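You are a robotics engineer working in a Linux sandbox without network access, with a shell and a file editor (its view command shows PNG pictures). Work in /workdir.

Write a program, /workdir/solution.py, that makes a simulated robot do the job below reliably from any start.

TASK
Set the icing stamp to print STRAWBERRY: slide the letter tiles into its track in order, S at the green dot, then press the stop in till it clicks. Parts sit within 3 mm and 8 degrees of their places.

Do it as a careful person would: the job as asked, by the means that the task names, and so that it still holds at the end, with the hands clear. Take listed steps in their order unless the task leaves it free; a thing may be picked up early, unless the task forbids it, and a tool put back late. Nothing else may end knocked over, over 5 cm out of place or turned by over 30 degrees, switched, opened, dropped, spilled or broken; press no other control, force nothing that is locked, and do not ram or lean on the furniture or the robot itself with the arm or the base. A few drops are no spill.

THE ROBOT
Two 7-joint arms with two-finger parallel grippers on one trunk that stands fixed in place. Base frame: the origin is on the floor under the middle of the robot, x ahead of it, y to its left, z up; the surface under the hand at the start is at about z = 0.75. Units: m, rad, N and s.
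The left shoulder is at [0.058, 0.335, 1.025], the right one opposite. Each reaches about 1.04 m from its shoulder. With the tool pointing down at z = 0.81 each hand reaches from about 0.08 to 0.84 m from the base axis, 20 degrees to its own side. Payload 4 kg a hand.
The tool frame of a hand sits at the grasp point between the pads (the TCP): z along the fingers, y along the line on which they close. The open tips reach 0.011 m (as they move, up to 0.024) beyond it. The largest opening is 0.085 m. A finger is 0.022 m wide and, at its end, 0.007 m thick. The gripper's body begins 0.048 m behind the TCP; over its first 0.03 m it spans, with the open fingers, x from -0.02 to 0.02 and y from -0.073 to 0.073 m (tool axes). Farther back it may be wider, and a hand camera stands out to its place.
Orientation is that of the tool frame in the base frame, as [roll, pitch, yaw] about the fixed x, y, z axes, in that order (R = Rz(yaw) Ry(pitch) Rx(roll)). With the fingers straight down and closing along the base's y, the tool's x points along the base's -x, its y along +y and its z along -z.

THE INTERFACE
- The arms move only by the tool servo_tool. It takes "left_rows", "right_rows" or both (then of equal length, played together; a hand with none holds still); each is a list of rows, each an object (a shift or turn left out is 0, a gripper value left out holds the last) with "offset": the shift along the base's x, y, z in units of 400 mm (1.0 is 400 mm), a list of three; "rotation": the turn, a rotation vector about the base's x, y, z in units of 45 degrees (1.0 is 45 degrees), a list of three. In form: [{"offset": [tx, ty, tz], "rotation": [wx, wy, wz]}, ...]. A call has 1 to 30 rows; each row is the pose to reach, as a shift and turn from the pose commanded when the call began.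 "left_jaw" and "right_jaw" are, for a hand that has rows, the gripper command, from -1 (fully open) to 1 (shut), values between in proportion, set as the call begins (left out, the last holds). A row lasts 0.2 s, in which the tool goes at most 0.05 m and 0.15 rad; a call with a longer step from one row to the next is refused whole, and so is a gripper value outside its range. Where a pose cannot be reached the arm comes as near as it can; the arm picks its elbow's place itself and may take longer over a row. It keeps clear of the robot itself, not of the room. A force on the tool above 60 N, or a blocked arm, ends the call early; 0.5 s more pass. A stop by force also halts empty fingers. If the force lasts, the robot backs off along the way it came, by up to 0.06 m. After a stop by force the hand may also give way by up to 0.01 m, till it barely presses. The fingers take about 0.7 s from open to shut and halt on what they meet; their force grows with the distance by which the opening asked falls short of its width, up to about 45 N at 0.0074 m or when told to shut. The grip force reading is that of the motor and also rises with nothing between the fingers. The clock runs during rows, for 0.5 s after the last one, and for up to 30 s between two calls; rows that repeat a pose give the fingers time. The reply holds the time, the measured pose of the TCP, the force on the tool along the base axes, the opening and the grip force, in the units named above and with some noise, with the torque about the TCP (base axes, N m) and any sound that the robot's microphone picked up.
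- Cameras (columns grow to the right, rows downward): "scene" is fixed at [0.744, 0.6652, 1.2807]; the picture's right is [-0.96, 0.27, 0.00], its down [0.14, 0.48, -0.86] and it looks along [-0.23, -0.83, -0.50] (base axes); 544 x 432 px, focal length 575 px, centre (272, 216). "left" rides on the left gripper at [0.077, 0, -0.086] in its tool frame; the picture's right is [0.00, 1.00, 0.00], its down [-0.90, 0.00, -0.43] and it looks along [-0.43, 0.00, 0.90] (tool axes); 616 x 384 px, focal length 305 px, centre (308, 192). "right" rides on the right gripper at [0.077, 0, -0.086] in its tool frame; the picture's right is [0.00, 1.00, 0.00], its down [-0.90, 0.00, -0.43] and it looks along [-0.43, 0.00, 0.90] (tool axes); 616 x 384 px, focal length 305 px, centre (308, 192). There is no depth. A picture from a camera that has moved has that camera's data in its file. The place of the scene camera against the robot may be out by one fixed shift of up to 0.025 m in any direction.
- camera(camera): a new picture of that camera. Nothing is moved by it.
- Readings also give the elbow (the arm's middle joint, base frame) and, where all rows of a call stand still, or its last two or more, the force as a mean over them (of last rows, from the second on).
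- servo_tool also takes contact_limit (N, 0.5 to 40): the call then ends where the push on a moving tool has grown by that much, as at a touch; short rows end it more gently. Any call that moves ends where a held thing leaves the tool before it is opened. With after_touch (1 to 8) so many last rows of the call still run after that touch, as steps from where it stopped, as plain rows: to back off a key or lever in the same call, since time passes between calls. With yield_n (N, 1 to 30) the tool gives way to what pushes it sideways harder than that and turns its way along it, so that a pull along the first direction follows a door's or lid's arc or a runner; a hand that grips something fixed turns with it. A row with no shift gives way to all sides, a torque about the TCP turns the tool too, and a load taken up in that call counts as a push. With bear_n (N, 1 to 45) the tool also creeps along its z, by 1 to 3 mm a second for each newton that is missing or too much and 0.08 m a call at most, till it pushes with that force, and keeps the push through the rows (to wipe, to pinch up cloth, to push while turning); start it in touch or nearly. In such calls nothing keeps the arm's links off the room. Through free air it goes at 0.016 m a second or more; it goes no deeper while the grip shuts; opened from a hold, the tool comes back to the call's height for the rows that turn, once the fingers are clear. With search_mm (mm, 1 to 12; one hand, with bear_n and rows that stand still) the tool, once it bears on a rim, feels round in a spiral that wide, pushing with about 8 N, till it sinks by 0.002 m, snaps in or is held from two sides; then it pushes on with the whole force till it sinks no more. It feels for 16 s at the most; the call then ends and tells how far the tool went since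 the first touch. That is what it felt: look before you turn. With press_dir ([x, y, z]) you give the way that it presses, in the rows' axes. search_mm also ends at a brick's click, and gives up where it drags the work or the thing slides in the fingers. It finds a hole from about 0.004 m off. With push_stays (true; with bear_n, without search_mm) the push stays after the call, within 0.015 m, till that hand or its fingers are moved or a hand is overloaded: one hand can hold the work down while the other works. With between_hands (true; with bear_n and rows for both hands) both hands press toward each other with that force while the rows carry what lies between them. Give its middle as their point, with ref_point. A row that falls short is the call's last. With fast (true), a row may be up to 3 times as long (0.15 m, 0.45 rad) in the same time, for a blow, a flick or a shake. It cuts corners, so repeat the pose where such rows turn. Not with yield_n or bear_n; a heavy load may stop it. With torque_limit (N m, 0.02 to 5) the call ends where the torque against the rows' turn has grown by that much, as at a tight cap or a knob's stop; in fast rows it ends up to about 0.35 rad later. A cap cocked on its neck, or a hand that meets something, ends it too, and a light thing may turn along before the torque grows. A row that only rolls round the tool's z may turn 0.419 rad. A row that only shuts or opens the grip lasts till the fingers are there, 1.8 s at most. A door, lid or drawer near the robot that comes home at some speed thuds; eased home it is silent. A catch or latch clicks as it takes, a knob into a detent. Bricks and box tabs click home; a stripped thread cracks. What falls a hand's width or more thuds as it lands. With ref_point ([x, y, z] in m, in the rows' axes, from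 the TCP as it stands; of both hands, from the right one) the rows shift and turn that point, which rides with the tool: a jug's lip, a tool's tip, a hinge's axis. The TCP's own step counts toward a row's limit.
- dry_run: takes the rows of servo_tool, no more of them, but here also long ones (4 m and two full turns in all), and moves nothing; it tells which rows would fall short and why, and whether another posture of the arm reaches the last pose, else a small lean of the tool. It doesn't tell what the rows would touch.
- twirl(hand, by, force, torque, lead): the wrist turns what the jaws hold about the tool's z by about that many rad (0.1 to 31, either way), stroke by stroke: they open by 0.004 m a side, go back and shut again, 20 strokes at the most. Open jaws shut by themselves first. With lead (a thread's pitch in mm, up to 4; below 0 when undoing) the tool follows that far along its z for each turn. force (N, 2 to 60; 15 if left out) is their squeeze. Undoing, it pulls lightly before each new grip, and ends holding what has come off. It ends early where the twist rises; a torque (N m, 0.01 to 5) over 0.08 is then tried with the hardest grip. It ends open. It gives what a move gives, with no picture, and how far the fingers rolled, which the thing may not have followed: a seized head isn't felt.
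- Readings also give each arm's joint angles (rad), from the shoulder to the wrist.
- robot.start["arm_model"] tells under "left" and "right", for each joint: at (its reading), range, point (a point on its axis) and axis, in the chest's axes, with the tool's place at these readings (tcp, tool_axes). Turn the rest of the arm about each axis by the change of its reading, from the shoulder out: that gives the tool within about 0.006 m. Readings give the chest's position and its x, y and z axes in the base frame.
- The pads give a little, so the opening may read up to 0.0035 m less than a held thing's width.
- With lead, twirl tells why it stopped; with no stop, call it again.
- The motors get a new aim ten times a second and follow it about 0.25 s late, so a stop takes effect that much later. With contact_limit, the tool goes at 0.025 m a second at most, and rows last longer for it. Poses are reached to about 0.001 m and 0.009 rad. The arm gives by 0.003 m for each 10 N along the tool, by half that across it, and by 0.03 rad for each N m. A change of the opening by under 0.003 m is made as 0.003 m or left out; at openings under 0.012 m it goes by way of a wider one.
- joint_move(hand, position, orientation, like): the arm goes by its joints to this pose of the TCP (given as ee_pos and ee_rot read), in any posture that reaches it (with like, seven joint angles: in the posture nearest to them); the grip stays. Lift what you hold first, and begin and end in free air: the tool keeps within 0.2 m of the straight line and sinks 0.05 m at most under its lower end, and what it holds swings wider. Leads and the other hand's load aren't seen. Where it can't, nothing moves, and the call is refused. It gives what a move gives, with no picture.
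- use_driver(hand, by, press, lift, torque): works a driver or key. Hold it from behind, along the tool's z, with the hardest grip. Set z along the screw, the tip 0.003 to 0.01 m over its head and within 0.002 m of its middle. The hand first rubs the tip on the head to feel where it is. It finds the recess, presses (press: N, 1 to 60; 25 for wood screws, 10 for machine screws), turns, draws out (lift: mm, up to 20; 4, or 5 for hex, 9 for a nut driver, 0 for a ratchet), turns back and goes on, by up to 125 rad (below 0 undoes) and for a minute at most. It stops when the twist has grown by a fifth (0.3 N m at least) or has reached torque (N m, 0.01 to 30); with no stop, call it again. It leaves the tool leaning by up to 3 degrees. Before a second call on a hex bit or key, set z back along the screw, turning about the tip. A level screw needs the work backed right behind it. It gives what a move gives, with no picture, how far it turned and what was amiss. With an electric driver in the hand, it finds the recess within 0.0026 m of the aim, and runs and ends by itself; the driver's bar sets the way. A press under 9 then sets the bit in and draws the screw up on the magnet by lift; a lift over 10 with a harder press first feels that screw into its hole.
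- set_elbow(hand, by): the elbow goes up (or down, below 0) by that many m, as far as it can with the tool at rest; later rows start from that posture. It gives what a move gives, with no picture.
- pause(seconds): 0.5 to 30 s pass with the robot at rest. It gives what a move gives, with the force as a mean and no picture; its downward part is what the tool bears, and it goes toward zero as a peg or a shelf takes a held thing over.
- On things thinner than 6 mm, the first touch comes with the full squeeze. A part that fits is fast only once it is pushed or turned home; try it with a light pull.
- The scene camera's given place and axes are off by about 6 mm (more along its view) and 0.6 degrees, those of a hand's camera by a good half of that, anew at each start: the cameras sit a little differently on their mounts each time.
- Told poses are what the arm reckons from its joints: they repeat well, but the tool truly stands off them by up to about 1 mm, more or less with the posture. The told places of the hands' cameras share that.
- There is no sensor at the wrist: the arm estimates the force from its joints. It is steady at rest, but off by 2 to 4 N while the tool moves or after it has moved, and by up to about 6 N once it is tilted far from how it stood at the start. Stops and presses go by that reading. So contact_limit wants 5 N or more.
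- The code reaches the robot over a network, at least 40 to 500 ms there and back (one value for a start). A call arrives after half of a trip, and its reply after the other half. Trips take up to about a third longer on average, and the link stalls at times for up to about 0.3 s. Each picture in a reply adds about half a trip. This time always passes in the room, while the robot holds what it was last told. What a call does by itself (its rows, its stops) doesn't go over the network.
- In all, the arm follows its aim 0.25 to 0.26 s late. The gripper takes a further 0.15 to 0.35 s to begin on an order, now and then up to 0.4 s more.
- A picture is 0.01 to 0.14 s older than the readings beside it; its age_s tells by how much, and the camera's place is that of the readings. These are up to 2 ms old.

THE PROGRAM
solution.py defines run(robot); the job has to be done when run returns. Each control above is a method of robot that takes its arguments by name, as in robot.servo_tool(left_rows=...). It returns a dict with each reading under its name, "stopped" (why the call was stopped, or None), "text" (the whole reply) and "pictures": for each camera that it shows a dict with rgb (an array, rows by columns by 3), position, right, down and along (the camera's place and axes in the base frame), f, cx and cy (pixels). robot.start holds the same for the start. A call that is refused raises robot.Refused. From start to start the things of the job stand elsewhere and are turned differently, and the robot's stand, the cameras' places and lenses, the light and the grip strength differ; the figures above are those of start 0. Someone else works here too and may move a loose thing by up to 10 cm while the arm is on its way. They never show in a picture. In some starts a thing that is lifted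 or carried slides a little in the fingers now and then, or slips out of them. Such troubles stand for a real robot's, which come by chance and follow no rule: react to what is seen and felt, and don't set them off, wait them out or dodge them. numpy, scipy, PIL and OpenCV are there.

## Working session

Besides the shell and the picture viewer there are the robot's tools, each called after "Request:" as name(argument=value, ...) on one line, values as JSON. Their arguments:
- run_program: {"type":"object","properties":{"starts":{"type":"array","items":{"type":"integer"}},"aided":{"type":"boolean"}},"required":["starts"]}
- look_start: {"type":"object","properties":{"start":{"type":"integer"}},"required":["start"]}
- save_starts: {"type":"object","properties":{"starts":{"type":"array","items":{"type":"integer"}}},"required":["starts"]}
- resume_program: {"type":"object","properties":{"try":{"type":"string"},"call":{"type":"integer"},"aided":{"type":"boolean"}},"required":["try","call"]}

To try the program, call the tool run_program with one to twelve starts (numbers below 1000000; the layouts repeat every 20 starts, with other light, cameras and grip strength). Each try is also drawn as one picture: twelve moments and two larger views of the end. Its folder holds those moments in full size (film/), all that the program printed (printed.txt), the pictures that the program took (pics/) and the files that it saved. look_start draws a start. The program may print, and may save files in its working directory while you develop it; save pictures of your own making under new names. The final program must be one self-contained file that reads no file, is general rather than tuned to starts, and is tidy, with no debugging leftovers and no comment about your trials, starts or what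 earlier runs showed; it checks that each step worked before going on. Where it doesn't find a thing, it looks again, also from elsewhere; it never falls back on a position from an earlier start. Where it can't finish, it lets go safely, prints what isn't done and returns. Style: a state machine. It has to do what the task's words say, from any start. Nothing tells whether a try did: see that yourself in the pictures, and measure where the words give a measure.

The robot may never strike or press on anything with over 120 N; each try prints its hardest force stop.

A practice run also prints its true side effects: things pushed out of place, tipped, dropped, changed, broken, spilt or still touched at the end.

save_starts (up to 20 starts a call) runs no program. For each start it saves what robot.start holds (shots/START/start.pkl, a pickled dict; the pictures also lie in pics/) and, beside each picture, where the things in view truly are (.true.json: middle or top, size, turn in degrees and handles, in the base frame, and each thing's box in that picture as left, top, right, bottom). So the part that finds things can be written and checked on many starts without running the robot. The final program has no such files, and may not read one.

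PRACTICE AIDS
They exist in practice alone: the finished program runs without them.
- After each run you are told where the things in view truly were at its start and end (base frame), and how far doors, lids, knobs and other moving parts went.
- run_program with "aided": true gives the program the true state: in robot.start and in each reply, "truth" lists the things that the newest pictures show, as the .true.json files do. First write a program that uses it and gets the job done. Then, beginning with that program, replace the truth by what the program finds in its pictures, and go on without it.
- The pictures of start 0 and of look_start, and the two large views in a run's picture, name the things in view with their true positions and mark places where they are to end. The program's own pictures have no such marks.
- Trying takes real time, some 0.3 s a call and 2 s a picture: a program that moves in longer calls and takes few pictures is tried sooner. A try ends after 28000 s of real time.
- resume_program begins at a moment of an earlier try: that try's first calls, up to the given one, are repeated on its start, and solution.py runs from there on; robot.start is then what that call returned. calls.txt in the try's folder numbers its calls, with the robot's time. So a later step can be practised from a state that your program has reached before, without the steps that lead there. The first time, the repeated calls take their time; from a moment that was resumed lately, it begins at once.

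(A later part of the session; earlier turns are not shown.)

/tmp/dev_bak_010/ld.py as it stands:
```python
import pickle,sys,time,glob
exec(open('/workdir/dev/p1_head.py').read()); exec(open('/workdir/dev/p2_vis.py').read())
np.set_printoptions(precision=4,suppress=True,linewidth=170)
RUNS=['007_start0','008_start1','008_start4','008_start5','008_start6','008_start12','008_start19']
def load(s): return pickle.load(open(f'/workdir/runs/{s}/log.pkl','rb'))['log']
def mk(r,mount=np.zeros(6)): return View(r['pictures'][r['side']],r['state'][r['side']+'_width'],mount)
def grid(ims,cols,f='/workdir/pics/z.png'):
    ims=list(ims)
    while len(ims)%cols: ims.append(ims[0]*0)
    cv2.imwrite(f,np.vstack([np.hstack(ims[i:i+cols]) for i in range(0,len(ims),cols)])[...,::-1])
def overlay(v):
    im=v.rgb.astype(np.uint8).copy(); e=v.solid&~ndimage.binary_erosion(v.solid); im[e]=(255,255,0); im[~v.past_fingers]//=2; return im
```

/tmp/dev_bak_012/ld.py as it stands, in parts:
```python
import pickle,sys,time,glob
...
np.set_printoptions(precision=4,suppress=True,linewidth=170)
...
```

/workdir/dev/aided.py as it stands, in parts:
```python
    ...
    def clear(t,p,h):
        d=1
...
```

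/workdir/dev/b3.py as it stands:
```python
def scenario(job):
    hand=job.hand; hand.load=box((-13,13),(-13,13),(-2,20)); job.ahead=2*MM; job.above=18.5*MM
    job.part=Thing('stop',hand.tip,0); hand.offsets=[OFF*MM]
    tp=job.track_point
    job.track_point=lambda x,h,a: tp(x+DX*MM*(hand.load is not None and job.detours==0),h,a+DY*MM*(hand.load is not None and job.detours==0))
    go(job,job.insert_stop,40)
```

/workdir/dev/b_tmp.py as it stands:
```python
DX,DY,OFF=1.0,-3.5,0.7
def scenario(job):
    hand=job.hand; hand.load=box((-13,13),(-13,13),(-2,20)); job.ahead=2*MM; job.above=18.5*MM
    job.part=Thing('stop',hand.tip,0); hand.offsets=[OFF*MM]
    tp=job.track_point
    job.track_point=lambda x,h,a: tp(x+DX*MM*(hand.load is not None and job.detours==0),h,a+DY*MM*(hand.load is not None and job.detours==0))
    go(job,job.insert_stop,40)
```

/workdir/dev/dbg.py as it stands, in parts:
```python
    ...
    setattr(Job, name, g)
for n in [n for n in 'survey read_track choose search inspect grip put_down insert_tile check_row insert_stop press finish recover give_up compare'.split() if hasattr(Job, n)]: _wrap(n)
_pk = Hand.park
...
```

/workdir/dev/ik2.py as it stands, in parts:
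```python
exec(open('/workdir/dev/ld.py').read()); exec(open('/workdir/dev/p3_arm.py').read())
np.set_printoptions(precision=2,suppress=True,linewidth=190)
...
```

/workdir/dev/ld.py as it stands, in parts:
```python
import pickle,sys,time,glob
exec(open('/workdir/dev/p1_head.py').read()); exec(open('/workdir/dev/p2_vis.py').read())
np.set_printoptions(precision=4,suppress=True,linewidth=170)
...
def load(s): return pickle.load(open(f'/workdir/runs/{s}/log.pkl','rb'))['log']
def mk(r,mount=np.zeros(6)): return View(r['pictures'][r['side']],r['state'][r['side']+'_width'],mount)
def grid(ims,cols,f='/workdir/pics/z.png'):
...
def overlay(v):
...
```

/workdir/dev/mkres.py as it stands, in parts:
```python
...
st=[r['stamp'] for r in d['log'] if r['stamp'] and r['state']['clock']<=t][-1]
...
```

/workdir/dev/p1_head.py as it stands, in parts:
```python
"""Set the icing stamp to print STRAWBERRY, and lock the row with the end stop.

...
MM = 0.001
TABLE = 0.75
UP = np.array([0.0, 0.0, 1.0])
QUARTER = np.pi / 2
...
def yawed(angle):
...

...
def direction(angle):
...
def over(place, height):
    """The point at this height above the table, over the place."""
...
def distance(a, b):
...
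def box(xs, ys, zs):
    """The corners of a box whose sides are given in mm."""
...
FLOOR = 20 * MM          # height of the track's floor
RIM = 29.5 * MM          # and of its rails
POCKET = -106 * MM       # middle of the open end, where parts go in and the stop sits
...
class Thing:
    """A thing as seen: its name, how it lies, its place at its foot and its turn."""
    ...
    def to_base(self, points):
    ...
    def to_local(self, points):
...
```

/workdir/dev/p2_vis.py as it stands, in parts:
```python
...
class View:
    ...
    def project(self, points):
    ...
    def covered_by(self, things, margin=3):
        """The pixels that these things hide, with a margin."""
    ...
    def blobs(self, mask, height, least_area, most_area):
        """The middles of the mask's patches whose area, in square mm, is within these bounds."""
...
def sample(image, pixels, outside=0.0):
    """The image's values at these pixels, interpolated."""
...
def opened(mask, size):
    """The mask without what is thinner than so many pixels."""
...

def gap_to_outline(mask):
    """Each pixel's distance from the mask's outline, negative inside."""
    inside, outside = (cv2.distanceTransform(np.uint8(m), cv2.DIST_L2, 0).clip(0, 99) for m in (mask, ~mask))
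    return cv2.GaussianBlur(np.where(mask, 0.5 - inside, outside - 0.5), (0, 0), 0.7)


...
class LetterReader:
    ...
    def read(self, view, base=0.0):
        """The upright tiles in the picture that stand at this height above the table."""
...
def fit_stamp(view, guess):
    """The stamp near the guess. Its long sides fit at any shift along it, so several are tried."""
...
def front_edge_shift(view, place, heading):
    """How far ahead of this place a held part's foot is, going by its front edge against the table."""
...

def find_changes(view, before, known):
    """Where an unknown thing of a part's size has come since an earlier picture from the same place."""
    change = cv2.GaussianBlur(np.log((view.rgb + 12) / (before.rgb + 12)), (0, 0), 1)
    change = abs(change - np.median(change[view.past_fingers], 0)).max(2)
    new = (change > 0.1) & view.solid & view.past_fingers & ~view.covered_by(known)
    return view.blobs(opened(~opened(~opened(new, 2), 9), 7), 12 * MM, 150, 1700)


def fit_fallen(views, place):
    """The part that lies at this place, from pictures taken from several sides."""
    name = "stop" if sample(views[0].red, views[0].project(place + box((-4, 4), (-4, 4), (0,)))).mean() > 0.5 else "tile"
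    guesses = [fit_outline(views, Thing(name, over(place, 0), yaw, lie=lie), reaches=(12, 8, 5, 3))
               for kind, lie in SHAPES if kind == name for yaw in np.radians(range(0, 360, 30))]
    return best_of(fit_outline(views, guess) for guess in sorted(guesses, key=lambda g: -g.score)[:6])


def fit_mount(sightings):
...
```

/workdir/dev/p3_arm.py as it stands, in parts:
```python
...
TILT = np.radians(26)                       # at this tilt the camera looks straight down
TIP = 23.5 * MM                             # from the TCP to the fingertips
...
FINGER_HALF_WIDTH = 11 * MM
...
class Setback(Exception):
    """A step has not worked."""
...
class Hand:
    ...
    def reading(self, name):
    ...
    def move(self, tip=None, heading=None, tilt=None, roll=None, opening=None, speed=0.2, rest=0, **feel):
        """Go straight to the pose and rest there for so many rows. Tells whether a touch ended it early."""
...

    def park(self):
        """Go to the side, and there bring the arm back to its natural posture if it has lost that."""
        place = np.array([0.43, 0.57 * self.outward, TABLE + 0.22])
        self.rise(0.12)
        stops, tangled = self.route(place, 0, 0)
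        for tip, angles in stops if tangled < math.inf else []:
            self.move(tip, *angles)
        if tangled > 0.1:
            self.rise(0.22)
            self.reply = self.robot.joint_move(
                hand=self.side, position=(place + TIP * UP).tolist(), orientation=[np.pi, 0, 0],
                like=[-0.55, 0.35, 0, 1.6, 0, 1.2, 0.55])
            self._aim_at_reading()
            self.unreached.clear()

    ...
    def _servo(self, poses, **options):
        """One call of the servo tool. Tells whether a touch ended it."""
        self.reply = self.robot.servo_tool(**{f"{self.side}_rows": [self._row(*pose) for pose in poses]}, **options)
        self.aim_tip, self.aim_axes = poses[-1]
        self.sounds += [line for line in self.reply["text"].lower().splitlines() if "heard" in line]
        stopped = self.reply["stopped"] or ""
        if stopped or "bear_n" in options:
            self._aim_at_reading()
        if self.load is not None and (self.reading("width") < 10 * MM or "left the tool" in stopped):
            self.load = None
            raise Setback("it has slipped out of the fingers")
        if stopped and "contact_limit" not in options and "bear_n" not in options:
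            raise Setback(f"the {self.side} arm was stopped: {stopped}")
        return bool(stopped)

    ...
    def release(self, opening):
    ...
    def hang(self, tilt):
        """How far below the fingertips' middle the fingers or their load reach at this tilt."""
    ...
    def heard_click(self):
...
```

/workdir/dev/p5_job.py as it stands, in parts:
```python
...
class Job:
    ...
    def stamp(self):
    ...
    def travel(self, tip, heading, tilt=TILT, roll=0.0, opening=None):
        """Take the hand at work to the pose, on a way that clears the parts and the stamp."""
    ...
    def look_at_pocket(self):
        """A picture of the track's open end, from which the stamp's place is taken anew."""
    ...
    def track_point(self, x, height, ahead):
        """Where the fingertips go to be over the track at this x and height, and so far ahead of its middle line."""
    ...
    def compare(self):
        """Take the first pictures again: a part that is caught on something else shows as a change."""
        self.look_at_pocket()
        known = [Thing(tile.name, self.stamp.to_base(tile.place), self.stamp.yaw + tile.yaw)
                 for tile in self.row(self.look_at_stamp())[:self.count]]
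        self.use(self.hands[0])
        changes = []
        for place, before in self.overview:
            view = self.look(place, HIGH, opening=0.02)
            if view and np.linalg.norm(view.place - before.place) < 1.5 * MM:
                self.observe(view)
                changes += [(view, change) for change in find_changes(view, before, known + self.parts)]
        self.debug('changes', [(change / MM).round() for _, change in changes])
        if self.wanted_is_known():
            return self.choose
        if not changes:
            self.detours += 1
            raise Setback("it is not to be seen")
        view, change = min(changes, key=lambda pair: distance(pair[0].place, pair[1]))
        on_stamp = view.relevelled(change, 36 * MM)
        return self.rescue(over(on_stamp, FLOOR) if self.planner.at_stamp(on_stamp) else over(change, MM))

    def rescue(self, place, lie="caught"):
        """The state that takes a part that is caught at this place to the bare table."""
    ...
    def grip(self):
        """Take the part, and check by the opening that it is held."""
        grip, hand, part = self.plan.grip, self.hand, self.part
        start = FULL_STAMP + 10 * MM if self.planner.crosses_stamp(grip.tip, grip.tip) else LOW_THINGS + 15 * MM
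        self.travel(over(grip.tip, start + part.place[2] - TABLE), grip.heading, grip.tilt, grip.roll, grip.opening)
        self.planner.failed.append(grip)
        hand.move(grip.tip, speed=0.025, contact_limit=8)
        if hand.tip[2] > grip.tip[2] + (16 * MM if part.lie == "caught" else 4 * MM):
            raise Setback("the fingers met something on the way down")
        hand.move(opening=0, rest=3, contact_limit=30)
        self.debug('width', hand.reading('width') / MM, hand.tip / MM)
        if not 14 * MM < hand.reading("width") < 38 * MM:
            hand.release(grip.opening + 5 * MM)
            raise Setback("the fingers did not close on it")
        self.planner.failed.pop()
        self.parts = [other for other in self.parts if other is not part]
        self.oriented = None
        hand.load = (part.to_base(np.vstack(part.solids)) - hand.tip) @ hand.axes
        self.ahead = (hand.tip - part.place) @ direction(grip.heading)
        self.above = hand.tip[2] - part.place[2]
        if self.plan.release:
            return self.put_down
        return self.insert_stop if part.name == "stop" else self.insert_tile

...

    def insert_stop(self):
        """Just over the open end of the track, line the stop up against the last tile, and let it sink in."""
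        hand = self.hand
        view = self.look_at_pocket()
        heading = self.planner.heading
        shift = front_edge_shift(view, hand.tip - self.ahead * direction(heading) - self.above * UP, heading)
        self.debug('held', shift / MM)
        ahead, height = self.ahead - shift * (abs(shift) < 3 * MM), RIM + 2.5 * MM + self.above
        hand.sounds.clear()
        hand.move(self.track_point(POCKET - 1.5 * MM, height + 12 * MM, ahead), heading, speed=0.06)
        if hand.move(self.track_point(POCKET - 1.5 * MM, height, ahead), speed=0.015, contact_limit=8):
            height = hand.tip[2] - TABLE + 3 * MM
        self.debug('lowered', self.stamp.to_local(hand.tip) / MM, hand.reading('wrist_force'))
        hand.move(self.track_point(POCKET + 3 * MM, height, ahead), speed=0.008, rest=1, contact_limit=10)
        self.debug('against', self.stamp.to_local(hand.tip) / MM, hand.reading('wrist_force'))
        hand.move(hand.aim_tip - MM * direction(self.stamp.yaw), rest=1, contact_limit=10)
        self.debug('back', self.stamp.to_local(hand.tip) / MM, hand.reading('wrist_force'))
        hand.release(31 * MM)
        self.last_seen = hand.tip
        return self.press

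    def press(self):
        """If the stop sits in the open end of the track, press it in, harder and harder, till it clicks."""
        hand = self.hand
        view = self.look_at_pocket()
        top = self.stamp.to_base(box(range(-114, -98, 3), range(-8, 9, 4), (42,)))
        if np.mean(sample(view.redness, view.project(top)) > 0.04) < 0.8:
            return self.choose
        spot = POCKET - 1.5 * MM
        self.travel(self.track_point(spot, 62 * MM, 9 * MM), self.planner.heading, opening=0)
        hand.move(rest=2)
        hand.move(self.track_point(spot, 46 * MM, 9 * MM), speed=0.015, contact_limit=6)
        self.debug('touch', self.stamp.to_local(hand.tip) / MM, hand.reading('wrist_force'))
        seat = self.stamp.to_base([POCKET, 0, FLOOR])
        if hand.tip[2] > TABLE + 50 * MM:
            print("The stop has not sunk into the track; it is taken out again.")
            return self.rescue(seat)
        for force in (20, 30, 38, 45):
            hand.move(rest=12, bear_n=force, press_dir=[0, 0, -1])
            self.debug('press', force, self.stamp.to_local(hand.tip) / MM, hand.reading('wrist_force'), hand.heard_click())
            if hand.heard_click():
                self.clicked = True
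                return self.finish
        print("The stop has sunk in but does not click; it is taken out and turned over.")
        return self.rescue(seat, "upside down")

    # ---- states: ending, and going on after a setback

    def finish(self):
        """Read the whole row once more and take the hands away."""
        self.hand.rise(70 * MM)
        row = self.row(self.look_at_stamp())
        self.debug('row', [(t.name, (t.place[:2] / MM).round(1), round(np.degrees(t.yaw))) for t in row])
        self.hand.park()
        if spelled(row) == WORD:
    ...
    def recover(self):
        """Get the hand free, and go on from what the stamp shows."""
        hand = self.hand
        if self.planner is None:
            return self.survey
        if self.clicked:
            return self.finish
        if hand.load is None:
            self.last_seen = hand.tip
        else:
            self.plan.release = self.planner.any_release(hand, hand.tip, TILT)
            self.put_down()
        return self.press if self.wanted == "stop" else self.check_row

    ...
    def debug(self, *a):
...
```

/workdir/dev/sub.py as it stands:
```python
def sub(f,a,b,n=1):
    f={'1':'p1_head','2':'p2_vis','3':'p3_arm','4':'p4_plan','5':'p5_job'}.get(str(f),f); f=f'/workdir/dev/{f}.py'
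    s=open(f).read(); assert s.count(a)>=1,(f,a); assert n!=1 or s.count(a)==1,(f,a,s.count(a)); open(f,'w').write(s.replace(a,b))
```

```bash
cd /workdir; for s in 34; do echo == $s; grep -v " pic " runs/018_start$s/trace.txt | awk '/grip stop/{f=1} f' | grep -vE "choose|inspect|search|put_down|  row" | cut -c1-250 | head -70; done
```

```text
== 34
 655.7 grip stop upright [645.35 -78.63] yaw 14 left h 0.24 t 0.45 cost 0.2/0.2
 665.8   width 26.0 [647.52 -77.92 768.94]
 665.8 insert_stop 
 672.1   held -0.01
 675.5   FORCED DROP
 675.5 SETBACK it has slipped out of the fingers at [785.66 188.4  812.66] [-107.58    2.78   62.66] j=[0.168, 0.916, -0.12, 1.232, 0.328, 0.572, -0.426] stopped=None
 675.5 recover 
 675.5 press 
 683.2   touch [-107.03    9.32   49.58] [-2.8, -0.7, 1.0]
 686.7   press 20 [-106.69   18.02   48.83] [0.5, -1.2, 19.9] False
 690.2   press 30 [-107.35   10.14    4.7 ] [-12.2, 0.7, 20.9] False
 693.8   press 38 [-107.34   10.1     4.73] [-21.6, 3.1, 37.8] False
 697.3   press 45 [-107.34   10.14    4.75] [-26.0, 4.3, 45.3] False
 697.3 grip stop upside down [783.15 186.84] yaw 268 left h -1.61 t 0.45 cost 2.3/0.0 -> [0.78 0.25] h -0.35 c 2.8
 708.7   width 0.0 [783.64 187.1  787.56]
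 711.0 SETBACK the fingers did not close on it at [783.94 187.4  789.46] [-106.59    0.77   39.46] j=[-0.168, 1.356, -0.878, 0.503, 0.408, 1.325, 1.487] stopped=None
 711.0 recover 
 711.0 press 
 728.6   touch [-107.18   10.48   48.91] [-2.8, -0.8, 2.6]
 732.1   press 20 [-106.63   22.03   42.43] [5.9, 0.2, 18.2] False
 733.3   press 30 [-105.69   14.78   33.88] [-3.6, -1.3, 0.0] False
 735.5   press 38 [-106.61   24.03   23.87] [-2.9, -1.8, -1.4] False
 739.0   press 45 [-106.66   23.46    5.05] [-26.6, 3.5, 45.0] False
 739.0 grip stop upside down [746.02 183.76] yaw 277 left h -1.45 t 0.45 cost 1.6/0.0 -> [0.68 0.18] h 0.00 c 2.8
 748.3 SETBACK the fingers met something on the way down at [746.85 183.93 794.05] [-106.07    0.84   44.05] j=[-0.272, 1.26, -0.904, 0.827, 0.433, 1.152, 1.223] stopped=stopped in row 9 (left hand): the force on the tool changed by as much as was as
 748.3 recover 
 748.3 press 
 764.0   touch [-106.98    9.89   49.16] [-3.1, -1.5, 3.8]
 767.5   press 20 [-106.76   18.31   47.96] [1.1, 1.6, 19.5] False
 771.1   press 30 [-103.57   15.54   31.06] [-8.7, -0.4, 30.1] False
 774.5   press 38 [-103.54   15.63   31.1 ] [-12.7, 0.8, 38.2] False
 778.1   press 45 [-103.58   15.57   31.02] [-16.1, 1.7, 45.0] False
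 778.1 grip stop upside down [721.31 174.04] yaw 284 left h -1.32 t 0.45 cost 1.3/0.0 -> [0.65 0.18] h 0.00 c 2.8
 788.1 SETBACK the fingers met something on the way down at [721.81 173.24 799.11] [-105.1     0.28   49.11] j=[-0.304, 1.148, -0.829, 1.072, 0.374, 0.955, 1.063] stopped=stopped in row 9 (left hand): the force on the tool changed by as much as was a
 788.1 recover 
 788.1 press 
 802.2   touch [-106.66    8.89   50.8 ] [-3.6, -2.0, -0.1]
 802.2 grip stop caught [712.08 168.85] yaw 287 left h -1.27 t 0.45 cost 1.2/0.0 -> [0.65 0.15] h -0.35 c 2.7
 811.8   width 21.2 [711.53 169.15 785.58]
 824.0   down [650.24 150.93 766.35] [650.   150.   765.59] [-1.5, -1.1, -0.6] 21.2
 842.0   examined stop on its side [653.06 150.54 750.  ] 70.32 1.0
 844.5 grip stop on its side [653.04 150.53] yaw 70 left h 1.22 t 0.45 cost 0.8/4.2 -> [0.57 0.15] h 0.52 c 0.3
 854.6   width 26.0 [652.98 150.67 760.88]
 863.8   down [574.17 149.79 762.84] [575. 150. 763.] [-3.9, -1.4, 0.0] 26.0
 869.4 grip stop on its side [575.   149.61] yaw 31 left h 0.55 t -0.44 cost 0.2/0.5 -> [0.57 0.15] h 0.70 c 0.9
 878.1   width 26.0 [577.52 151.28 759.59]
 888.2   down [574.38 149.68 766.34] [575.   150.   765.48] [-6.9, -1.3, 3.6] 26.0
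 897.2 grip stop upright [572.61 147.68] yaw 40 left h -0.87 t 0.45 cost 0.2/0.2
 906.0   width 26.0 [573.77 146.34 768.28]
 906.0 insert_stop 
 912.3   held 1.14
 916.7   lowered [-107.37    0.8    50.69] [-2.6, -2.0, -0.6]
 918.4   against [-103.32    0.7    50.19] [-2.6, -1.5, -1.0]
 919.7   back [-103.32    0.7    50.29] [-2.5, -1.6, -1.1]
 921.5 press 
 930.5   touch [-106.38    8.61   49.69] [-3.5, -1.2, 0.2]
 933.9   press 20 [-106.24    9.84   49.29] [-10.0, 0.9, 19.2] False
 937.5   press 30 [-105.5    11.1    49.14] [-13.0, 2.1, 29.3] False
 941.0   press 38 [-105.14   11.87   49.2 ] [-15.5, 3.0, 38.1] False
 944.6   press 45 [-104.44   12.99   49.14] [-17.0, 3.4, 44.0] False
 944.6 give_up 
 951.0   parked left from [ 0.48  0.86  0.2   1.44  0.27  0.48 -0.89]
 952.1   parked right from [-1.02  0.45 -0.65  1.56  0.28  1.24  0.32]
[array([ 2.67,  0.93, -4.36,  2.71, -4.61,  3.53]), array([-0.83, -0.22, -5.62, -1.71, -7.8 , -0.38])]
```

```bash
cd /workdir; cat > /tmp/a.py <<'EOF'
exec(open('/workdir/dev/ld.py').read())
ims=[]
for run in ('018_start36','018_start34','018_start24','017_start22'):
  L=load(run)
  for i,r in enumerate(L):
    if r['tag']!='press': continue
    v=mk(r,r['mount']); st=fit_stamp(v,Thing('stamp',*r['stamp']))
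    t=[t for t in r['truth'] if t['name']=='end stop']
    c=v.project(st.to_base([POCKET,0,0.04])); k=0.03/0.16*v.focal
    M=np.float32([[128/k,0,128-c[0]*128/k],[0,128/k,128-c[1]*128/k]])
    im=(255*(v.rgb/255)**0.7).astype(np.uint8)
    im=cv2.warpAffine(im,M,(256,256),flags=cv2.INTER_CUBIC)
    p=v.project(st.to_base(box((-119,-93),(-13,13),(42,))))[[0,1,3,2]]@M[:,:2].T+M[:,2]
    cv2.polylines(im,[np.int32(p.round())],True,(0,255,0),1)
    cv2.putText(im,f"{run[-2:]} {r['state']['clock']:.0f} tilt {t and t[0]['tilt']}",(5,20),0,0.6,(255,255,0),2); ims.append(im)
grid(ims[:15],5)
EOF
python3 /tmp/a.py
```

```text
(no output)
```

View /workdir/pics/z.png

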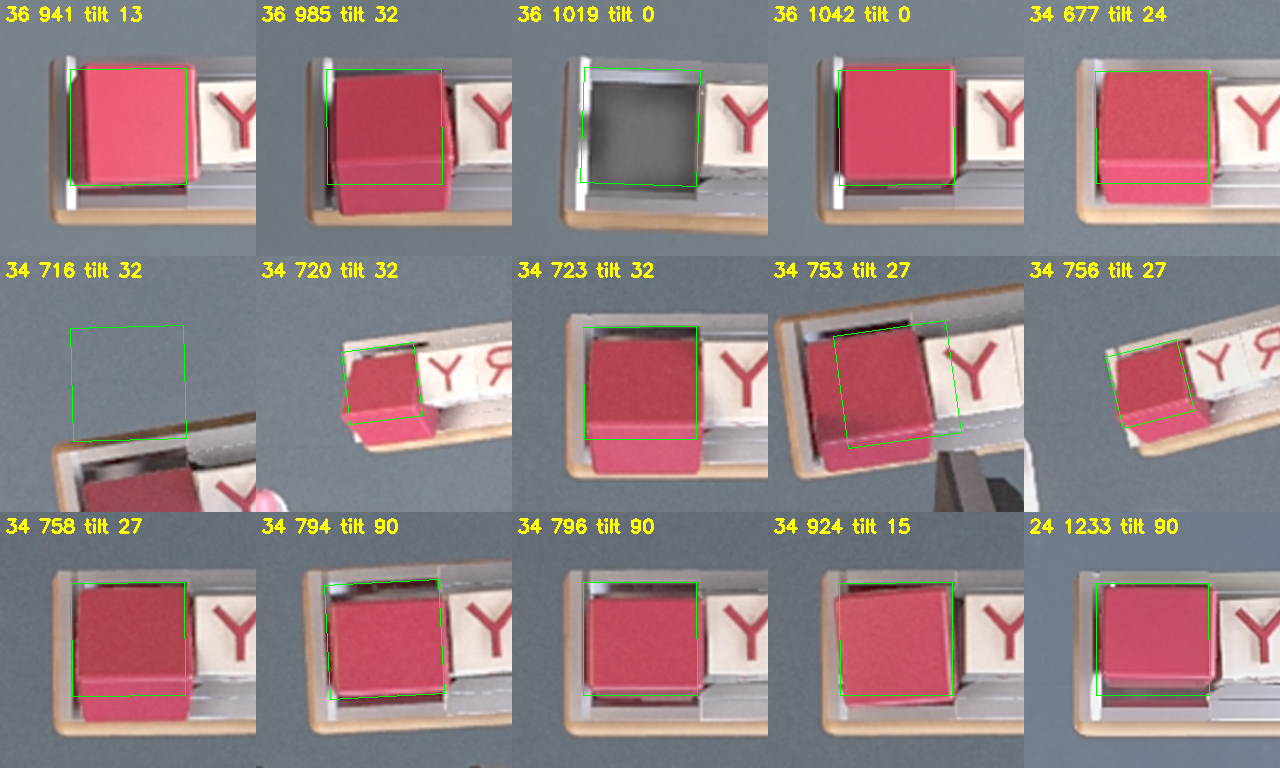

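```bash
cd /workdir; cat > /tmp/a.py <<'EOF'
exec(open('/workdir/dev/ld.py').read()); exec(open('/workdir/dev/p3_arm.py').read())
def red_span(view, middle, heading):
    along = np.arange(-100, 101) * 0.25 * MM
    lines = middle + np.array([[(x, y * MM, 0) for y in range(-8, 9, 4)] for x in along]) @ yawed(heading).T
    profile = np.median(sample(view.redness, view.project(lines)), 1)
    runs, _ = ndimage.label(profile > max(np.median(profile[70:130]) / 2, 0.04))
    return along[runs == runs[100]][[0, -1]] if runs[100] else np.zeros(2)
import os
for run in sorted(os.listdir('runs')):
  if run[:3] not in ('012','015','016','017','018') : continue
  L=load(run)
  for i,r in enumerate(L):
    if r['tag'] not in ('press','insert_stop'): continue
    if i+1<len(L) and L[i+1]['tag']==r['tag'] : continue
    v=mk(r,r['mount']); st=fit_stamp(v,Thing('stamp',*r['stamp']))
    t=[t for t in r['truth'] if t['name']=='end stop']
    if not t: continue
    side=r['side']; s=r['state']; A=Rotation.from_euler('xyz',s[side+'_ee_rot']).as_matrix(); tip=np.array(s[side+'_ee_pos'])+TIP*A[:,2]; h=math.atan2(A[0,1],-A[1,1])
    if r['tag']=='press':
        m=st.to_base([POCKET,0,0.042]); a,b=red_span(v,m,h)/MM,red_span(v,m,h+QUARTER)/MM
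        print(run[:3],run[9:],'P tilt',t[0]['tilt'],a,b,'dev',max(abs(abs(a)-13).max(),abs(abs(b)-13).max()))
    else:
        m=tip-0.002*direction(h)+0.0025*UP; a,b=red_span(v,m,h)/MM,red_span(v,m,h+QUARTER)/MM
        print(run[:3],run[9:],'   H',a,'mid %.1f'%(a.mean()-0.65),'front %.1f'%(front_edge_shift(v,m-0.021*UP,h)/MM),'true %.1f'%((t[0]['centre']-m)@direction(h)/MM),'lat %.1f'%b.mean(),t[0]['tilt'])
EOF
python3 /tmp/a.py | head -70
```

```text
012 12    H [-12.25  13.  ] mid -0.3 front 0.1 true -1.1 lat 0.1 0
012 12 P tilt 0 [-13.5   12.75] [-13.5  13. ] dev 0.5
012 20    H [-12.5   12.75] mid -0.5 front -0.7 true -0.4 lat -0.2 0
012 20 P tilt 0 [-12.25  13.75] [-14.25  12.75] dev 1.25
012 21    H [-13.    12.25] mid -1.0 front -0.7 true -2.3 lat -0.8 0
012 21 P tilt 0 [-13.5  13.5] [-13.   12.5] dev 0.5
012 22    H [-14.    11.25] mid -2.0 front -1.8 true 0.1 lat -1.1 0
012 22 P tilt 0 [-14.75  13.25] [-12.5   12.75] dev 1.75
012 23    H [-12.25  13.25] mid -0.2 front 0.8 true 0.4 lat -0.2 0
012 23 P tilt 0 [-15.25  12.75] [-13.75  12.75] dev 2.25
012 25    H [-13.75  13.  ] mid -1.0 front -1.1 true -2.5 lat -1.5 0
012 25 P tilt 0 [-14.75  12.75] [-10.75  13.75] dev 2.25
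012 26    H [-12.    13.25] mid -0.0 front 0.2 true 0.6 lat 0.4 0
012 26 P tilt 0 [-15.5  13.5] [-13.75  12.5 ] dev 2.5
012 27    H [-11.75  13.5 ] mid 0.2 front 0.6 true 0.5 lat 0.8 0
012 27 P tilt 0 [-13.  13.] [-13.5   12.75] dev 0.5
012 28    H [-11.    14.25] mid 1.0 front 1.4 true 1.6 lat 1.0 0
012 28 P tilt 1 [-14.25  14.5 ] [-13.5   13.25] dev 1.5
012 29    H [-12.75  13.  ] mid -0.5 front -0.0 true 0.4 lat -1.2 0
012 29 P tilt 0 [-13.25  13.25] [-12.75  13.  ] dev 0.25
012 30    H [-12.5   13.25] mid -0.3 front -0.2 true -0.8 lat 0.1 0
012 30 P tilt 0 [-13.5   12.75] [-12.   12.5] dev 1.0
012 31 P tilt 90 [0. 0.] [0. 0.] dev 13.0
012 31    H [-12.25  12.75] mid -0.4 front 0.3 true 0.5 lat 0.6 180
012 31 P tilt 159 [-14.75  13.75] [-15.5   13.25] dev 2.5
015 31    H [-11.5  13.5] mid 0.3 front 0.3 true 0.7 lat 0.5 180
015 31 P tilt 180 [-14.25  12.75] [-13.5  12.5] dev 1.25
015 31    H [-12.5   12.75] mid -0.5 front -0.1 true 0.2 lat 0.4 0
015 31 P tilt 0 [-14.  13.] [-14.    12.25] dev 1.0
016 22    H [-13.75  11.5 ] mid -1.8 front -1.5 true 0.0 lat -0.8 0
016 22 P tilt 0 [-12.75  13.5 ] [-14.75  12.25] dev 1.75
017 22    H [-13.75  11.5 ] mid -1.8 front -1.7 true -0.4 lat -0.5 0
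017 22 P tilt 22 [-16.   14.5] [-15.   12.5] dev 3.0
017 22    H [-12.5   12.75] mid -0.5 front -0.6 true 1.1 lat -0.6 1
017 22 P tilt 0 [-14.5   13.75] [-14.5   12.75] dev 1.5
018 24    H [-11.5   13.75] mid 0.5 front 0.7 true 1.1 lat 0.6 0
018 24 P tilt 90 [-10.5   12.25] [-15.  13.] dev 2.5
018 24    H [-12.    13.25] mid -0.0 front 0.1 true -0.1 lat 0.9 0
018 24 P tilt 0 [-12.75  13.25] [-14.25  12.75] dev 1.25
018 32    H [-11.5  14. ] mid 0.6 front 1.0 true -0.0 lat 0.4 0
018 32 P tilt 0 [-13.75  13.5 ] [-13.75  12.75] dev 0.75
018 33    H [-12.    13.75] mid 0.2 front 0.7 true 0.7 lat 1.2 0
018 33 P tilt 0 [-14.    13.75] [-14.5  12.5] dev 1.5
018 34    H [-12.75  12.5 ] mid -0.8 front -0.3 true -1.4 lat 0.1 0
018 34 P tilt 90 [-12.75   9.5 ] [-14.5   12.75] dev 3.5
018 34    H [-11.25  14.25] mid 0.8 front 1.4 true 0.0 lat 0.1 0
018 34 P tilt 15 [-15.25  12.25] [-12.5  13.5] dev 2.25
018 36    H [-13.75  12.  ] mid -1.5 front -1.4 true -2.8 lat -1.1 0
018 36 P tilt 13 [-13.25  14.  ] [-14.5  13. ] dev 1.5
018 36    H [-13.25  12.25] mid -1.1 front -0.9 true -1.8 lat -1.4 0
018 36 P tilt 0 [0. 0.] [0. 0.] dev 13.0
018 36    H [-12.25  13.25] mid -0.2 front 0.0 true -0.9 lat -0.6 0
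018 36 P tilt 0 [-12.5   13.75] [-14.25  13.25] dev 1.25
```

```bash
cd /workdir; grep -v " pic " runs/018_start35/trace.txt | sed -n '18,48p' | cut -c1-330; python3 - <<'EOF'
exec(open('/workdir/dev/ld.py').read())
L=load('018_start24'); last=None
for i,r in enumerate(L):
    for t in r['truth']:
        if 'clip' in t['name']:
            s=str({k:v for k,v in t.items() if k not in('name',)})
            if s!=last: print(i,r['tag'],r['state']['clock'],s[:300])
            last=s
L=load('018_start35'); last=None
for i,r in enumerate(L):
    for t in r['truth']:
        if 'stamp' in t['name']:
            s=str((t['centre'],t['yaw']))
            if s!=last: print(i,r['tag'],r['state']['clock'],s[:300], r['stamp'])
            last=s
EOF
```

```text
  92.2 inspect 
  94.3 grip T upright [533.61 -72.52] yaw 261 left h -0.16 t 0.45 cost 0.1/0.1
 100.7   width 20.1 [535.62 -73.19 767.46]
 100.7 insert_tile 
 105.1   FORCED DROP
 105.1 SETBACK it has slipped out of the fingers at [672.    38.35 820.18] [-106.52  -45.49   70.18] j=[0.86, 0.857, 0.532, 1.436, -0.271, 0.546, -0.4] stopped=None
 105.1 recover 
 105.1 check_row 
 105.9   row [('S', ([-69.2,   0.4]), 0)]
 107.3   row [('S', ([-69. ,   0.3]), -1)]
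 107.3 choose 
 107.3 search 
 120.5   examined tile on its back [550.99  13.35 750.  ] 317.06 0.71
 120.5 choose 
 120.5 inspect 
 125.7   parked left from [ 0.04  0.6  -0.35  2.05  0.15  0.1   0.27]
 130.4 grip tile on its back [549.1   11.42] yaw 318 right h -0.73 t -0.44 cost 1.4/2.0 -> [ 0.55 -0.02] h -0.35 c 2.2
 138.1   width 20.1 [550.9    9.41 759.  ]
 138.1 put_down 
 145.6   FORCED DROP
 145.6 SETBACK it has slipped out of the fingers at [549.87 -25.25 805.33] [ -48.32 -169.99   55.33] j=[0.873, 0.86, -0.171, 1.787, 1.424, 0.949, -2.491] stopped=None
 145.6 recover 
 145.6 check_row 
 151.8   parked right from [ 0.87  0.86 -0.17  1.79  1.42  0.95 -2.49]
 156.4   row [('S', ([-69.1,   0.3]), -1)]
 158.6   row [('S', ([-69.2,   0.3]), -1)]
 158.6 choose 
 158.6 search 
 173.2   examined tile on its side [ 473.75 -102.9   750.  ] 9.75 0.78
 173.2 choose 
 173.2 inspect 
0 survey 30.5 {'centre': [0.861, 0.21, 0.82], 'handles': [[0.86, 0.211, 0.806]], 'moves': 'turns', 'axis': [-0.62, -0.78, 0.0], 'pivot': [0.863, 0.208, 0.834], 'now': 166.0, 'shut_open': [0.0, 168.0]}
171 put_down 1255.7 {'centre': [0.863, 0.189, 0.82], 'handles': [[0.862, 0.19, 0.806]], 'moves': 'turns', 'axis': [-0.54, -0.84, 0.0], 'pivot': [0.865, 0.188, 0.834], 'now': 168.0, 'shut_open': [0.0, 168.0]}
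0 survey 12.3 ([0.721, -0.066, 0.767], -88.0) None
47 check_row 239.0 ([0.72, -0.066, 0.767], -88.0) (array([ 0.7217, -0.066 ,  0.75  ]), np.float64(4.748932012639578))
99 check_row 421.8 ([0.806, -0.094, 0.767], -122.0) (array([ 0.7219, -0.0665,  0.75  ]), np.float64(4.754002024530873))
```

```bash
cd /workdir; grep -v " pic " runs/018_start35/trace.txt | awk '$1>173' | grep -vE " (choose|inspect|recover|put_down) $" | cut -c1-300 | head -44;  grep -v " pic " runs/018_start35/trace.txt | awk '$1>415' | grep -vE " (choose|inspect|recover|put_down) $" | cut -c1-300 | head -12
```

```text
 173.2   examined tile on its side [ 473.75 -102.9   750.  ] 9.75 0.78
 175.3 grip tile on its side [ 472.68 -102.85] yaw 9 left h 0.16 t -0.44 cost 0.7/1.1 -> [ 0.5  -0.12] h 0.00 c 1.4
 182.3   width 18.0 [ 475.83 -102.14  759.24]
 190.1   down [ 500.38 -125.29  768.2 ] [ 500.   -125.    767.73] [-2.2, 0.7, 2.4] 18.0
 192.8 search 
 196.8 grip T upright [ 497.5  -125.79] yaw 0 left h 0.00 t 0.45 cost 0.2/3.6 -> [ 0.5  -0.13] h -1.40 c 0.3
 202.7   width 18.0 [ 499.25 -125.82  767.4 ]
 211.0   down [ 500.25 -127.08  767.3 ] [ 500.35 -126.97  767.44] [1.4, 0.4, -1.3] 18.0
 216.9 grip T upright [ 501.17 -123.58] yaw 281 left h 0.18 t 0.45 cost 0.3/0.3
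 222.4   width 20.1 [ 503.28 -122.94  767.3 ]
 222.4 insert_tile 
 227.3   held 0.94 0.05 0.84 0.59 -0.36
 231.0   lowered [-107.31    1.37   38.44] [-1.2, -0.2, 0.2]
 235.7   slid [-68.58   3.05  38.34] [-0.2, 2.2, -0.7]
 236.6 check_row 
 239.0   row [('S', ([-33.7,   0.3]), 3), ('T', ([-70.1,   0.2]), 0)]
 240.9 grip R upright [578.97 -67.82] yaw 279 left h 0.16 t 0.45 cost 0.2/0.2
 246.4   width 20.1 [581.2  -67.37 767.29]
 246.4 insert_tile 
 250.5   FORCED DROP
 250.5 SETBACK it has slipped out of the fingers at [672.84  37.59 820.1 ] [-106.16  -44.64   70.1 ] j=[0.686, 0.819, 0.209, 1.424, 0.206, 0.543, -0.773] stopped=None
 250.5 check_row 
 251.3   row [('S', ([-34.3,   0.2]), 3), ('T', ([-70.3,   0.1]), 0)]
 253.4   row [('S', ([-34.1,   0.2]), 2), ('T', ([-70.4,   0. ]), 0)]
 253.4 search 
 278.0   examined tile on its back [ 743.41 -248.56  750.  ] 2.39 0.4
 287.4   parked left from [ 1.34  0.35  0.67  2.09  0.35  0.65 -1.5 ]
 303.6   parked right from [ 0.94  1.13 -0.83  0.67  1.02  1.16 -0.7 ]
 336.8   parked left from [ 0.93  1.08  0.1   0.56 -0.05  1.04 -0.1 ]
 349.4   examined tile on its side [ 616.05 -442.46  750.  ] 30.66 0.02
 358.4   examined tile on its back [ 756.59 -249.2   750.  ] 361.61 0.29
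 368.8   examined tile on its side [ 837.94 -364.4   750.  ] 269.26 0.06
 371.6 compare 
 376.4   parked right from [-0.46  0.85 -0.54  1.57  0.82  0.45 -0.51]
 396.9   changes [([744., 440., 762.]), ([ 903., -151.,  762.]), ([ 790., -244.,  762.]), ([ 726., -188.,  762.]), ([719.,  60., 762.]), ([683.,  89., 762.]), ([ 362., -343.,  762.])]
 400.1   parked left from [ 1.62  0.47  1.1   2.09 -0.01  0.62 -1.13]
 400.1 grip tile caught [ 727.07 -179.66] yaw 272 right h 1.61 t 0.45 cost 2.8/0.0 -> [ 0.8  -0.17] h 0.00 c 4.4
 409.1   width 36.9 [ 727.2  -179.96  786.2 ]
 412.7 SETBACK it has slipped out of the fingers at [ 739.74 -176.39  818.69] [110.5   13.27  68.69] j=[-0.304, 1.028, -0.853, 1.328, 0.749, 0.681, 0.079] stopped=stopped in row 10 (right hand): the held thing left the tool; the commanded pose is now the measured one
 412.7 check_row 
 417.2   parked right from [-0.3   1.03 -0.85  1.33  0.75  0.68  0.08]
 427.8   parked left from [ 1.08  0.86  0.71  1.21 -0.32  0.84 -0.51]
 437.0 SETBACK the right arm has not reached its pose at [791.92 -22.5  848.94] [-52.56 -50.46  98.94] j=[0.543, 1.391, -0.342, 0.019, 0.7, 1.536, -1.079] stopped=None
 437.0 check_row 
 417.2   parked right from [-0.3   1.03 -0.85  1.33  0.75  0.68  0.08]
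 427.8   parked left from [ 1.08  0.86  0.71  1.21 -0.32  0.84 -0.51]
 437.0 SETBACK the right arm has not reached its pose at [791.92 -22.5  848.94] [-52.56 -50.46  98.94] j=[0.543, 1.391, -0.342, 0.019, 0.7, 1.536, -1.079] stopped=None
 437.0 check_row 
 438.1 SETBACK the right arm has not reached its pose at [792.97 -19.78 845.61] [-55.43 -50.99  95.61] j=[0.546, 1.395, -0.337, 0.026, 0.703, 1.524, -1.089] stopped=None
 438.1 check_row 
 439.1 SETBACK the right arm has not reached its pose at [795.2  -17.07 842.9 ] [-58.91 -50.5   92.9 ] j=[0.548, 1.393, -0.333, 0.044, 0.707, 1.504, -1.093] stopped=None
 439.1 check_row 
 440.0 SETBACK the right arm has not reached its pose at [795.55 -15.34 840.41] [-60.56 -51.11  90.41] j=[0.553, 1.407, -0.332, 0.019, 0.705, 1.51, -1.087] stopped=None
 440.0 check_row 
 441.0 SETBACK the right arm has not reached its pose at [796.28 -14.08 838.61] [-62.02 -51.14  88.61] j=[0.553, 1.408, -0.332, 0.019, 0.705, 1.504, -1.089] stopped=None
 441.0 check_row 
```

```bash
cd /workdir; cat > /tmp/a.py <<'EOF'
exec(open('/workdir/dev/ld.py').read())
L=load('018_start35'); idx=[i for i,r in enumerate(L) if r['tag']=='compare']; print(idx)
ims=[]
for k,i in enumerate(idx[2:]):
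    a=mk(L[k],L[i]['mount']); b=mk(L[i],L[i]['mount']); print(k,i,(a.place-b.place)/MM, (a.told_axes.inv()*b.told_axes).as_rotvec())
    change = cv2.GaussianBlur(np.log((b.rgb + 12) / (a.rgb + 12)), (0, 0), 1)
    change = abs(change - np.median(change[b.past_fingers], 0)).max(2)
    if k in (0,2,3): ims+=[a.rgb.astype(np.uint8)[:300],overlay(b)[:300],np.dstack([np.uint8(np.clip(change*500,0,255))]*3)[:300]]
grid([cv2.resize(i,None,fx=0.8,fy=0.8,interpolation=cv2.INTER_AREA) for i in ims],3)
EOF
python3 /tmp/a.py
```

```text
[91, 92, 93, 94, 95, 96, 97, 98]
0 93 [0.3016 0.898  0.6973] [ 0.0022  0.0005 -0.0013]
1 94 [ 2.2993  0.2054 -1.0116] [0.0096 0.0028 0.0044]
2 95 [ 0.503  -0.4048 -0.8019] [ 0.0012 -0.0003 -0.0034]
3 96 [-0.4976 -1.2048  1.1013] [-0.0013 -0.0008 -0.0035]
4 97 [-0.1976 -0.6042 -0.0009] [ 0.0006 -0.0001 -0.0029]
5 98 [-0.1955  0.3978 -1.0028] [ 0.0005 -0.0028 -0.0034]
```

View /workdir/pics/z.png

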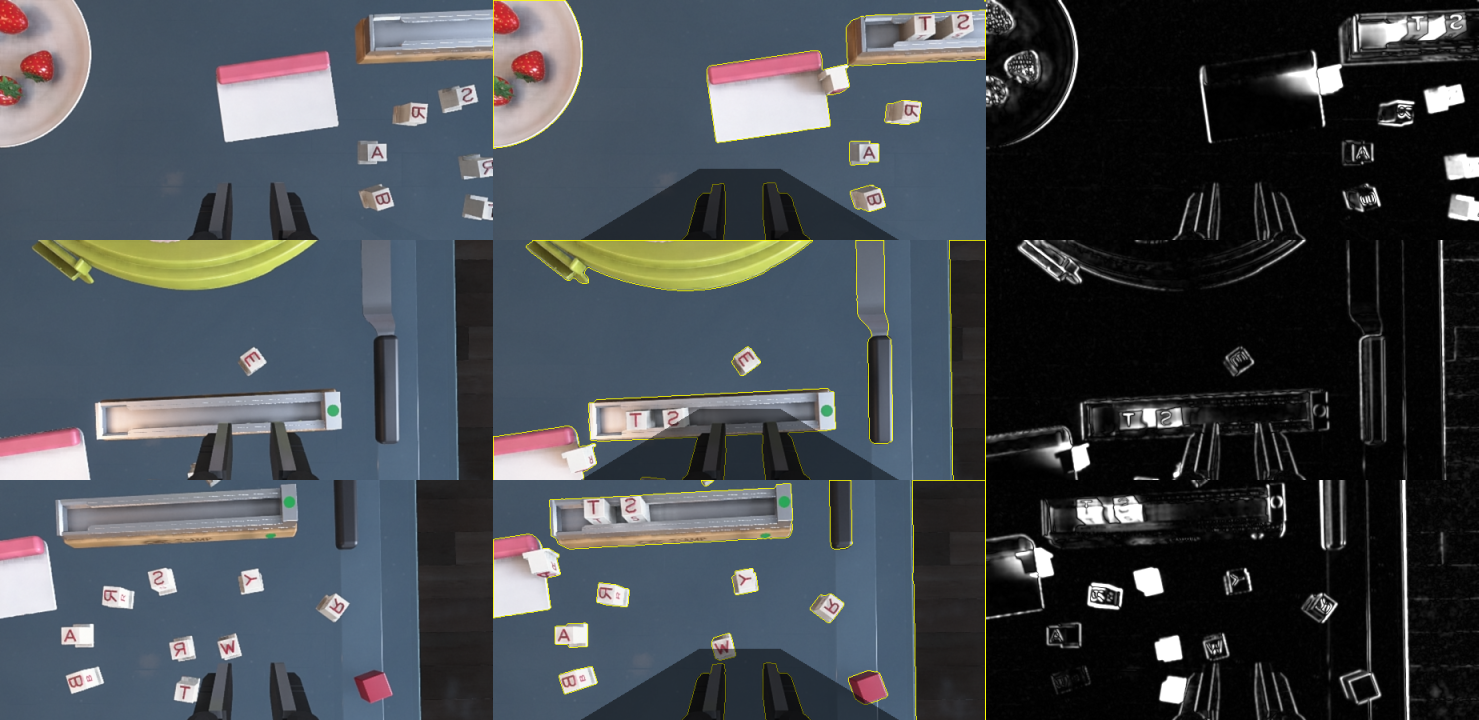

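```bash
cd /workdir; python3 - <<'EOF'
exec(open('/workdir/dev/sub.py').read())
s=open('/workdir/dev/p2_vis.py').read()
a=s.index('def find_changes'); b=s.index('def fit_fallen')
s=s[:a]+'''def find_changes(view, before, known):
    """Where an unknown thing of a part's size has come since an earlier picture from about the same place."""
    square = over(view.place, 12 * MM) + box((-50, 50), (-50, 50), (0,))
    warp = cv2.getPerspectiveTransform(np.float32(before.project(square)), np.float32(view.project(square)))
    warped = cv2.warpPerspective(before.rgb, warp, view.solid.shape[::-1], borderMode=cv2.BORDER_REPLICATE)
    old, new = (np.log(cv2.GaussianBlur(rgb, (0, 0), 0.8) + 12) for rgb in (warped, view.rgb))
    new -= np.median((new - old)[view.past_fingers], 0)
    near = np.ones((5, 5))
    changed = np.maximum(new - cv2.dilate(old, near), cv2.erode(old, near) - new).max(2) > 0.06
    old_edges, new_edges = (cv2.morphologyEx(logs, cv2.MORPH_GRADIENT, np.ones((3, 3))).max(2) for logs in (old, new))
    outlined = closed(new_edges > 0.08 + 1.5 * cv2.dilate(old_edges, near), 23)  # shadows have no sharp edges
    come = closed(changed & view.solid & ~view.covered_by(known), 11) & outlined & view.past_fingers
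    return view.blobs(opened(come, 9), 12 * MM, 200, 1700)


'''+s[b:]
s=s.replace('''def gap_to_outline(mask):''','''def closed(mask, size):
    """The mask without the gaps that are narrower than so many pixels."""
    return ~opened(~mask, size)


def gap_to_outline(mask):''')
open('/workdir/dev/p2_vis.py','w').write(s)
sub(5,'np.linalg.norm(view.place - before.place) < 1.5 * MM','np.linalg.norm(view.place - before.place) < 5 * MM')
sub(5,'if not 14 * MM < hand.reading("width") < 38 * MM:','if not 14 * MM < hand.reading("width") < 35 * MM:')
sub(3,'''    def park(self):''','''    def settle(self, tip):
        """Make up for what the arm has fallen short of this place, sideways."""
        for _ in range(4):
            miss = (tip - self.tip) * (1, 1, 0)
            if np.linalg.norm(miss) > 0.4 * MM:
                self.move(self.aim_tip + miss, rest=1, contact_limit=10)

    def park(self):''')
sub(3,'''        if stopped or "bear_n" in options:
''','''        if stopped:
''')
sub(3,''' and "bear_n" not in options:''',''':''')
s=open('/workdir/dev/p5_job.py').read()
a=s.index('    def insert_stop'); b=s.index('    # ---- states: ending')
s=s[:a]+'''    def insert_stop(self):
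        """Hold the stop just over the open end of the track and let it sink in."""
        hand = self.hand
        view = self.look_at_pocket()
        heading = self.planner.heading
        shift = front_edge_shift(view, hand.tip - self.ahead * direction(heading) - self.above * UP, heading)
        self.debug('held', shift / MM)
        tip = self.track_point(POCKET, RIM + 1.5 * MM + self.above, self.ahead - shift * (abs(shift) < 3 * MM))
        hand.move(tip + 16 * MM * UP, heading, speed=0.06)
        hand.settle(tip)
        if hand.move(over(hand.aim_tip, tip[2] - TABLE), speed=0.015, contact_limit=8):
            hand.move(hand.aim_tip + 2 * MM * UP, contact_limit=10)
        self.debug('lowered', self.stamp.to_local(hand.tip) / MM, (hand.tip - tip) / MM, hand.reading('wrist_force'))
        hand.settle(tip)
        self.debug('settled', self.stamp.to_local(hand.tip) / MM, (hand.tip - tip) / MM, hand.reading('wrist_force'))
        hand.release(31 * MM)
        self.last_seen = hand.tip
        return self.check_stop

    def check_stop(self):
        """See that the stop is in the open end of the track, and feel that it has sunk in level."""
        view = self.look_at_pocket()
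        top = self.stamp.to_base(box(range(-114, -98, 3), range(-8, 9, 4), (42,)))
        if np.mean(sample(view.redness, view.project(top)) > 0.04) < 0.6:
            return self.choose
        heights = [self.touch_stop(across * MM) for across in (-7, 7)]
        self.debug('heights', np.array(heights) / MM)
        if max(heights) < 44 * MM and np.ptp(heights) < 1.4 * MM:
            return self.press
        print("The stop has not sunk into the track; it is taken out again.")
        return self.rescue(self.stamp.to_base([POCKET, 0, FLOOR]))

    def touch_stop(self, across):
        """Touch the stop with the shut fingers' corner, so far from its middle; gives its height there."""
        hand, ahead = self.hand, across + FINGER_HALF_WIDTH * math.cos(TILT)
        self.travel(self.track_point(POCKET - MM, 60 * MM, ahead), self.planner.heading, opening=0)
        hand.move(rest=2)
        hand.move(self.track_point(POCKET - MM, 43 * MM, ahead), speed=0.015, contact_limit=6)
        return hand.tip[2] - hand.hang(TILT) - TABLE

    def press(self):
        """Press the stop in, harder and harder, till it clicks. The arm gives, so the depth sets the force."""
        hand = self.hand
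        hand.sounds.clear()
        self.touch_stop(-MM)
        top = hand.tip
        for depth in range(5, 17, 2):
            blocked = hand.move(top - depth * MM * UP, speed=0.015, rest=2, contact_limit=40)
            self.debug('press', depth, self.stamp.to_local(hand.tip) / MM, hand.reading('wrist_force'), hand.heard_click(), hand.reply['stopped'])
            if hand.heard_click():
                self.clicked = True
                return self.finish
            if distance(hand.tip, top) > 8 * MM or hand.tip[2] < top[2] - 3.5 * MM:
                raise Setback("the fingers have slid off it")
            if blocked:
                break
        print("The stop has sunk in but does not click; it is taken out and turned over.")
        return self.rescue(self.stamp.to_base([POCKET, 0, FLOOR]), "upside down")

'''+s[b:]
s=s.replace('return self.press if self.wanted == "stop" else self.check_row','return self.check_stop if self.wanted == "stop" else self.check_row')
open('/workdir/dev/p5_job.py','w').write(s)
s=open('/workdir/dev/dbg.py').read().replace('insert_stop press','insert_stop check_stop press'); open('/workdir/dev/dbg.py','w').write(s)
EOF
cat > /tmp/a.py <<'EOF'
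exec(open('/workdir/dev/ld.py').read())
L=load('018_start35'); idx=[i for i,r in enumerate(L) if r['tag']=='compare']
for k,i in enumerate(idx[2:]):
    a=mk(L[k],L[i]['mount']); b=mk(L[i],L[i]['mount']); st=Thing('stamp',*L[i]['stamp'])
    known=[Thing('S',st.to_base([x,0,FLOOR]),st.yaw) for x in (-0.034,-0.0703)]
    print(k,[(c/MM).round() for c in find_changes(b,a,known)])
EOF
python3 /tmp/a.py; (echo "DX,DY,OFF=0,0,0.7"; cat dev/b3.py) > dev/b_tmp.py; python3 dev/mkres.py 012_start22 10 dev/b_tmp.py 452; dev/mk.sh dev/s_tmp.py
```

```text
0 [array([674.,  80., 762.])]
1 [array([725.,  30., 762.]), array([683.,  73., 762.])]
2 [array([678.,  70., 762.])]
3 [array([678.,  77., 762.])]
4 []
5 [array([670.,  81., 762.])]
1590 solution.py
```

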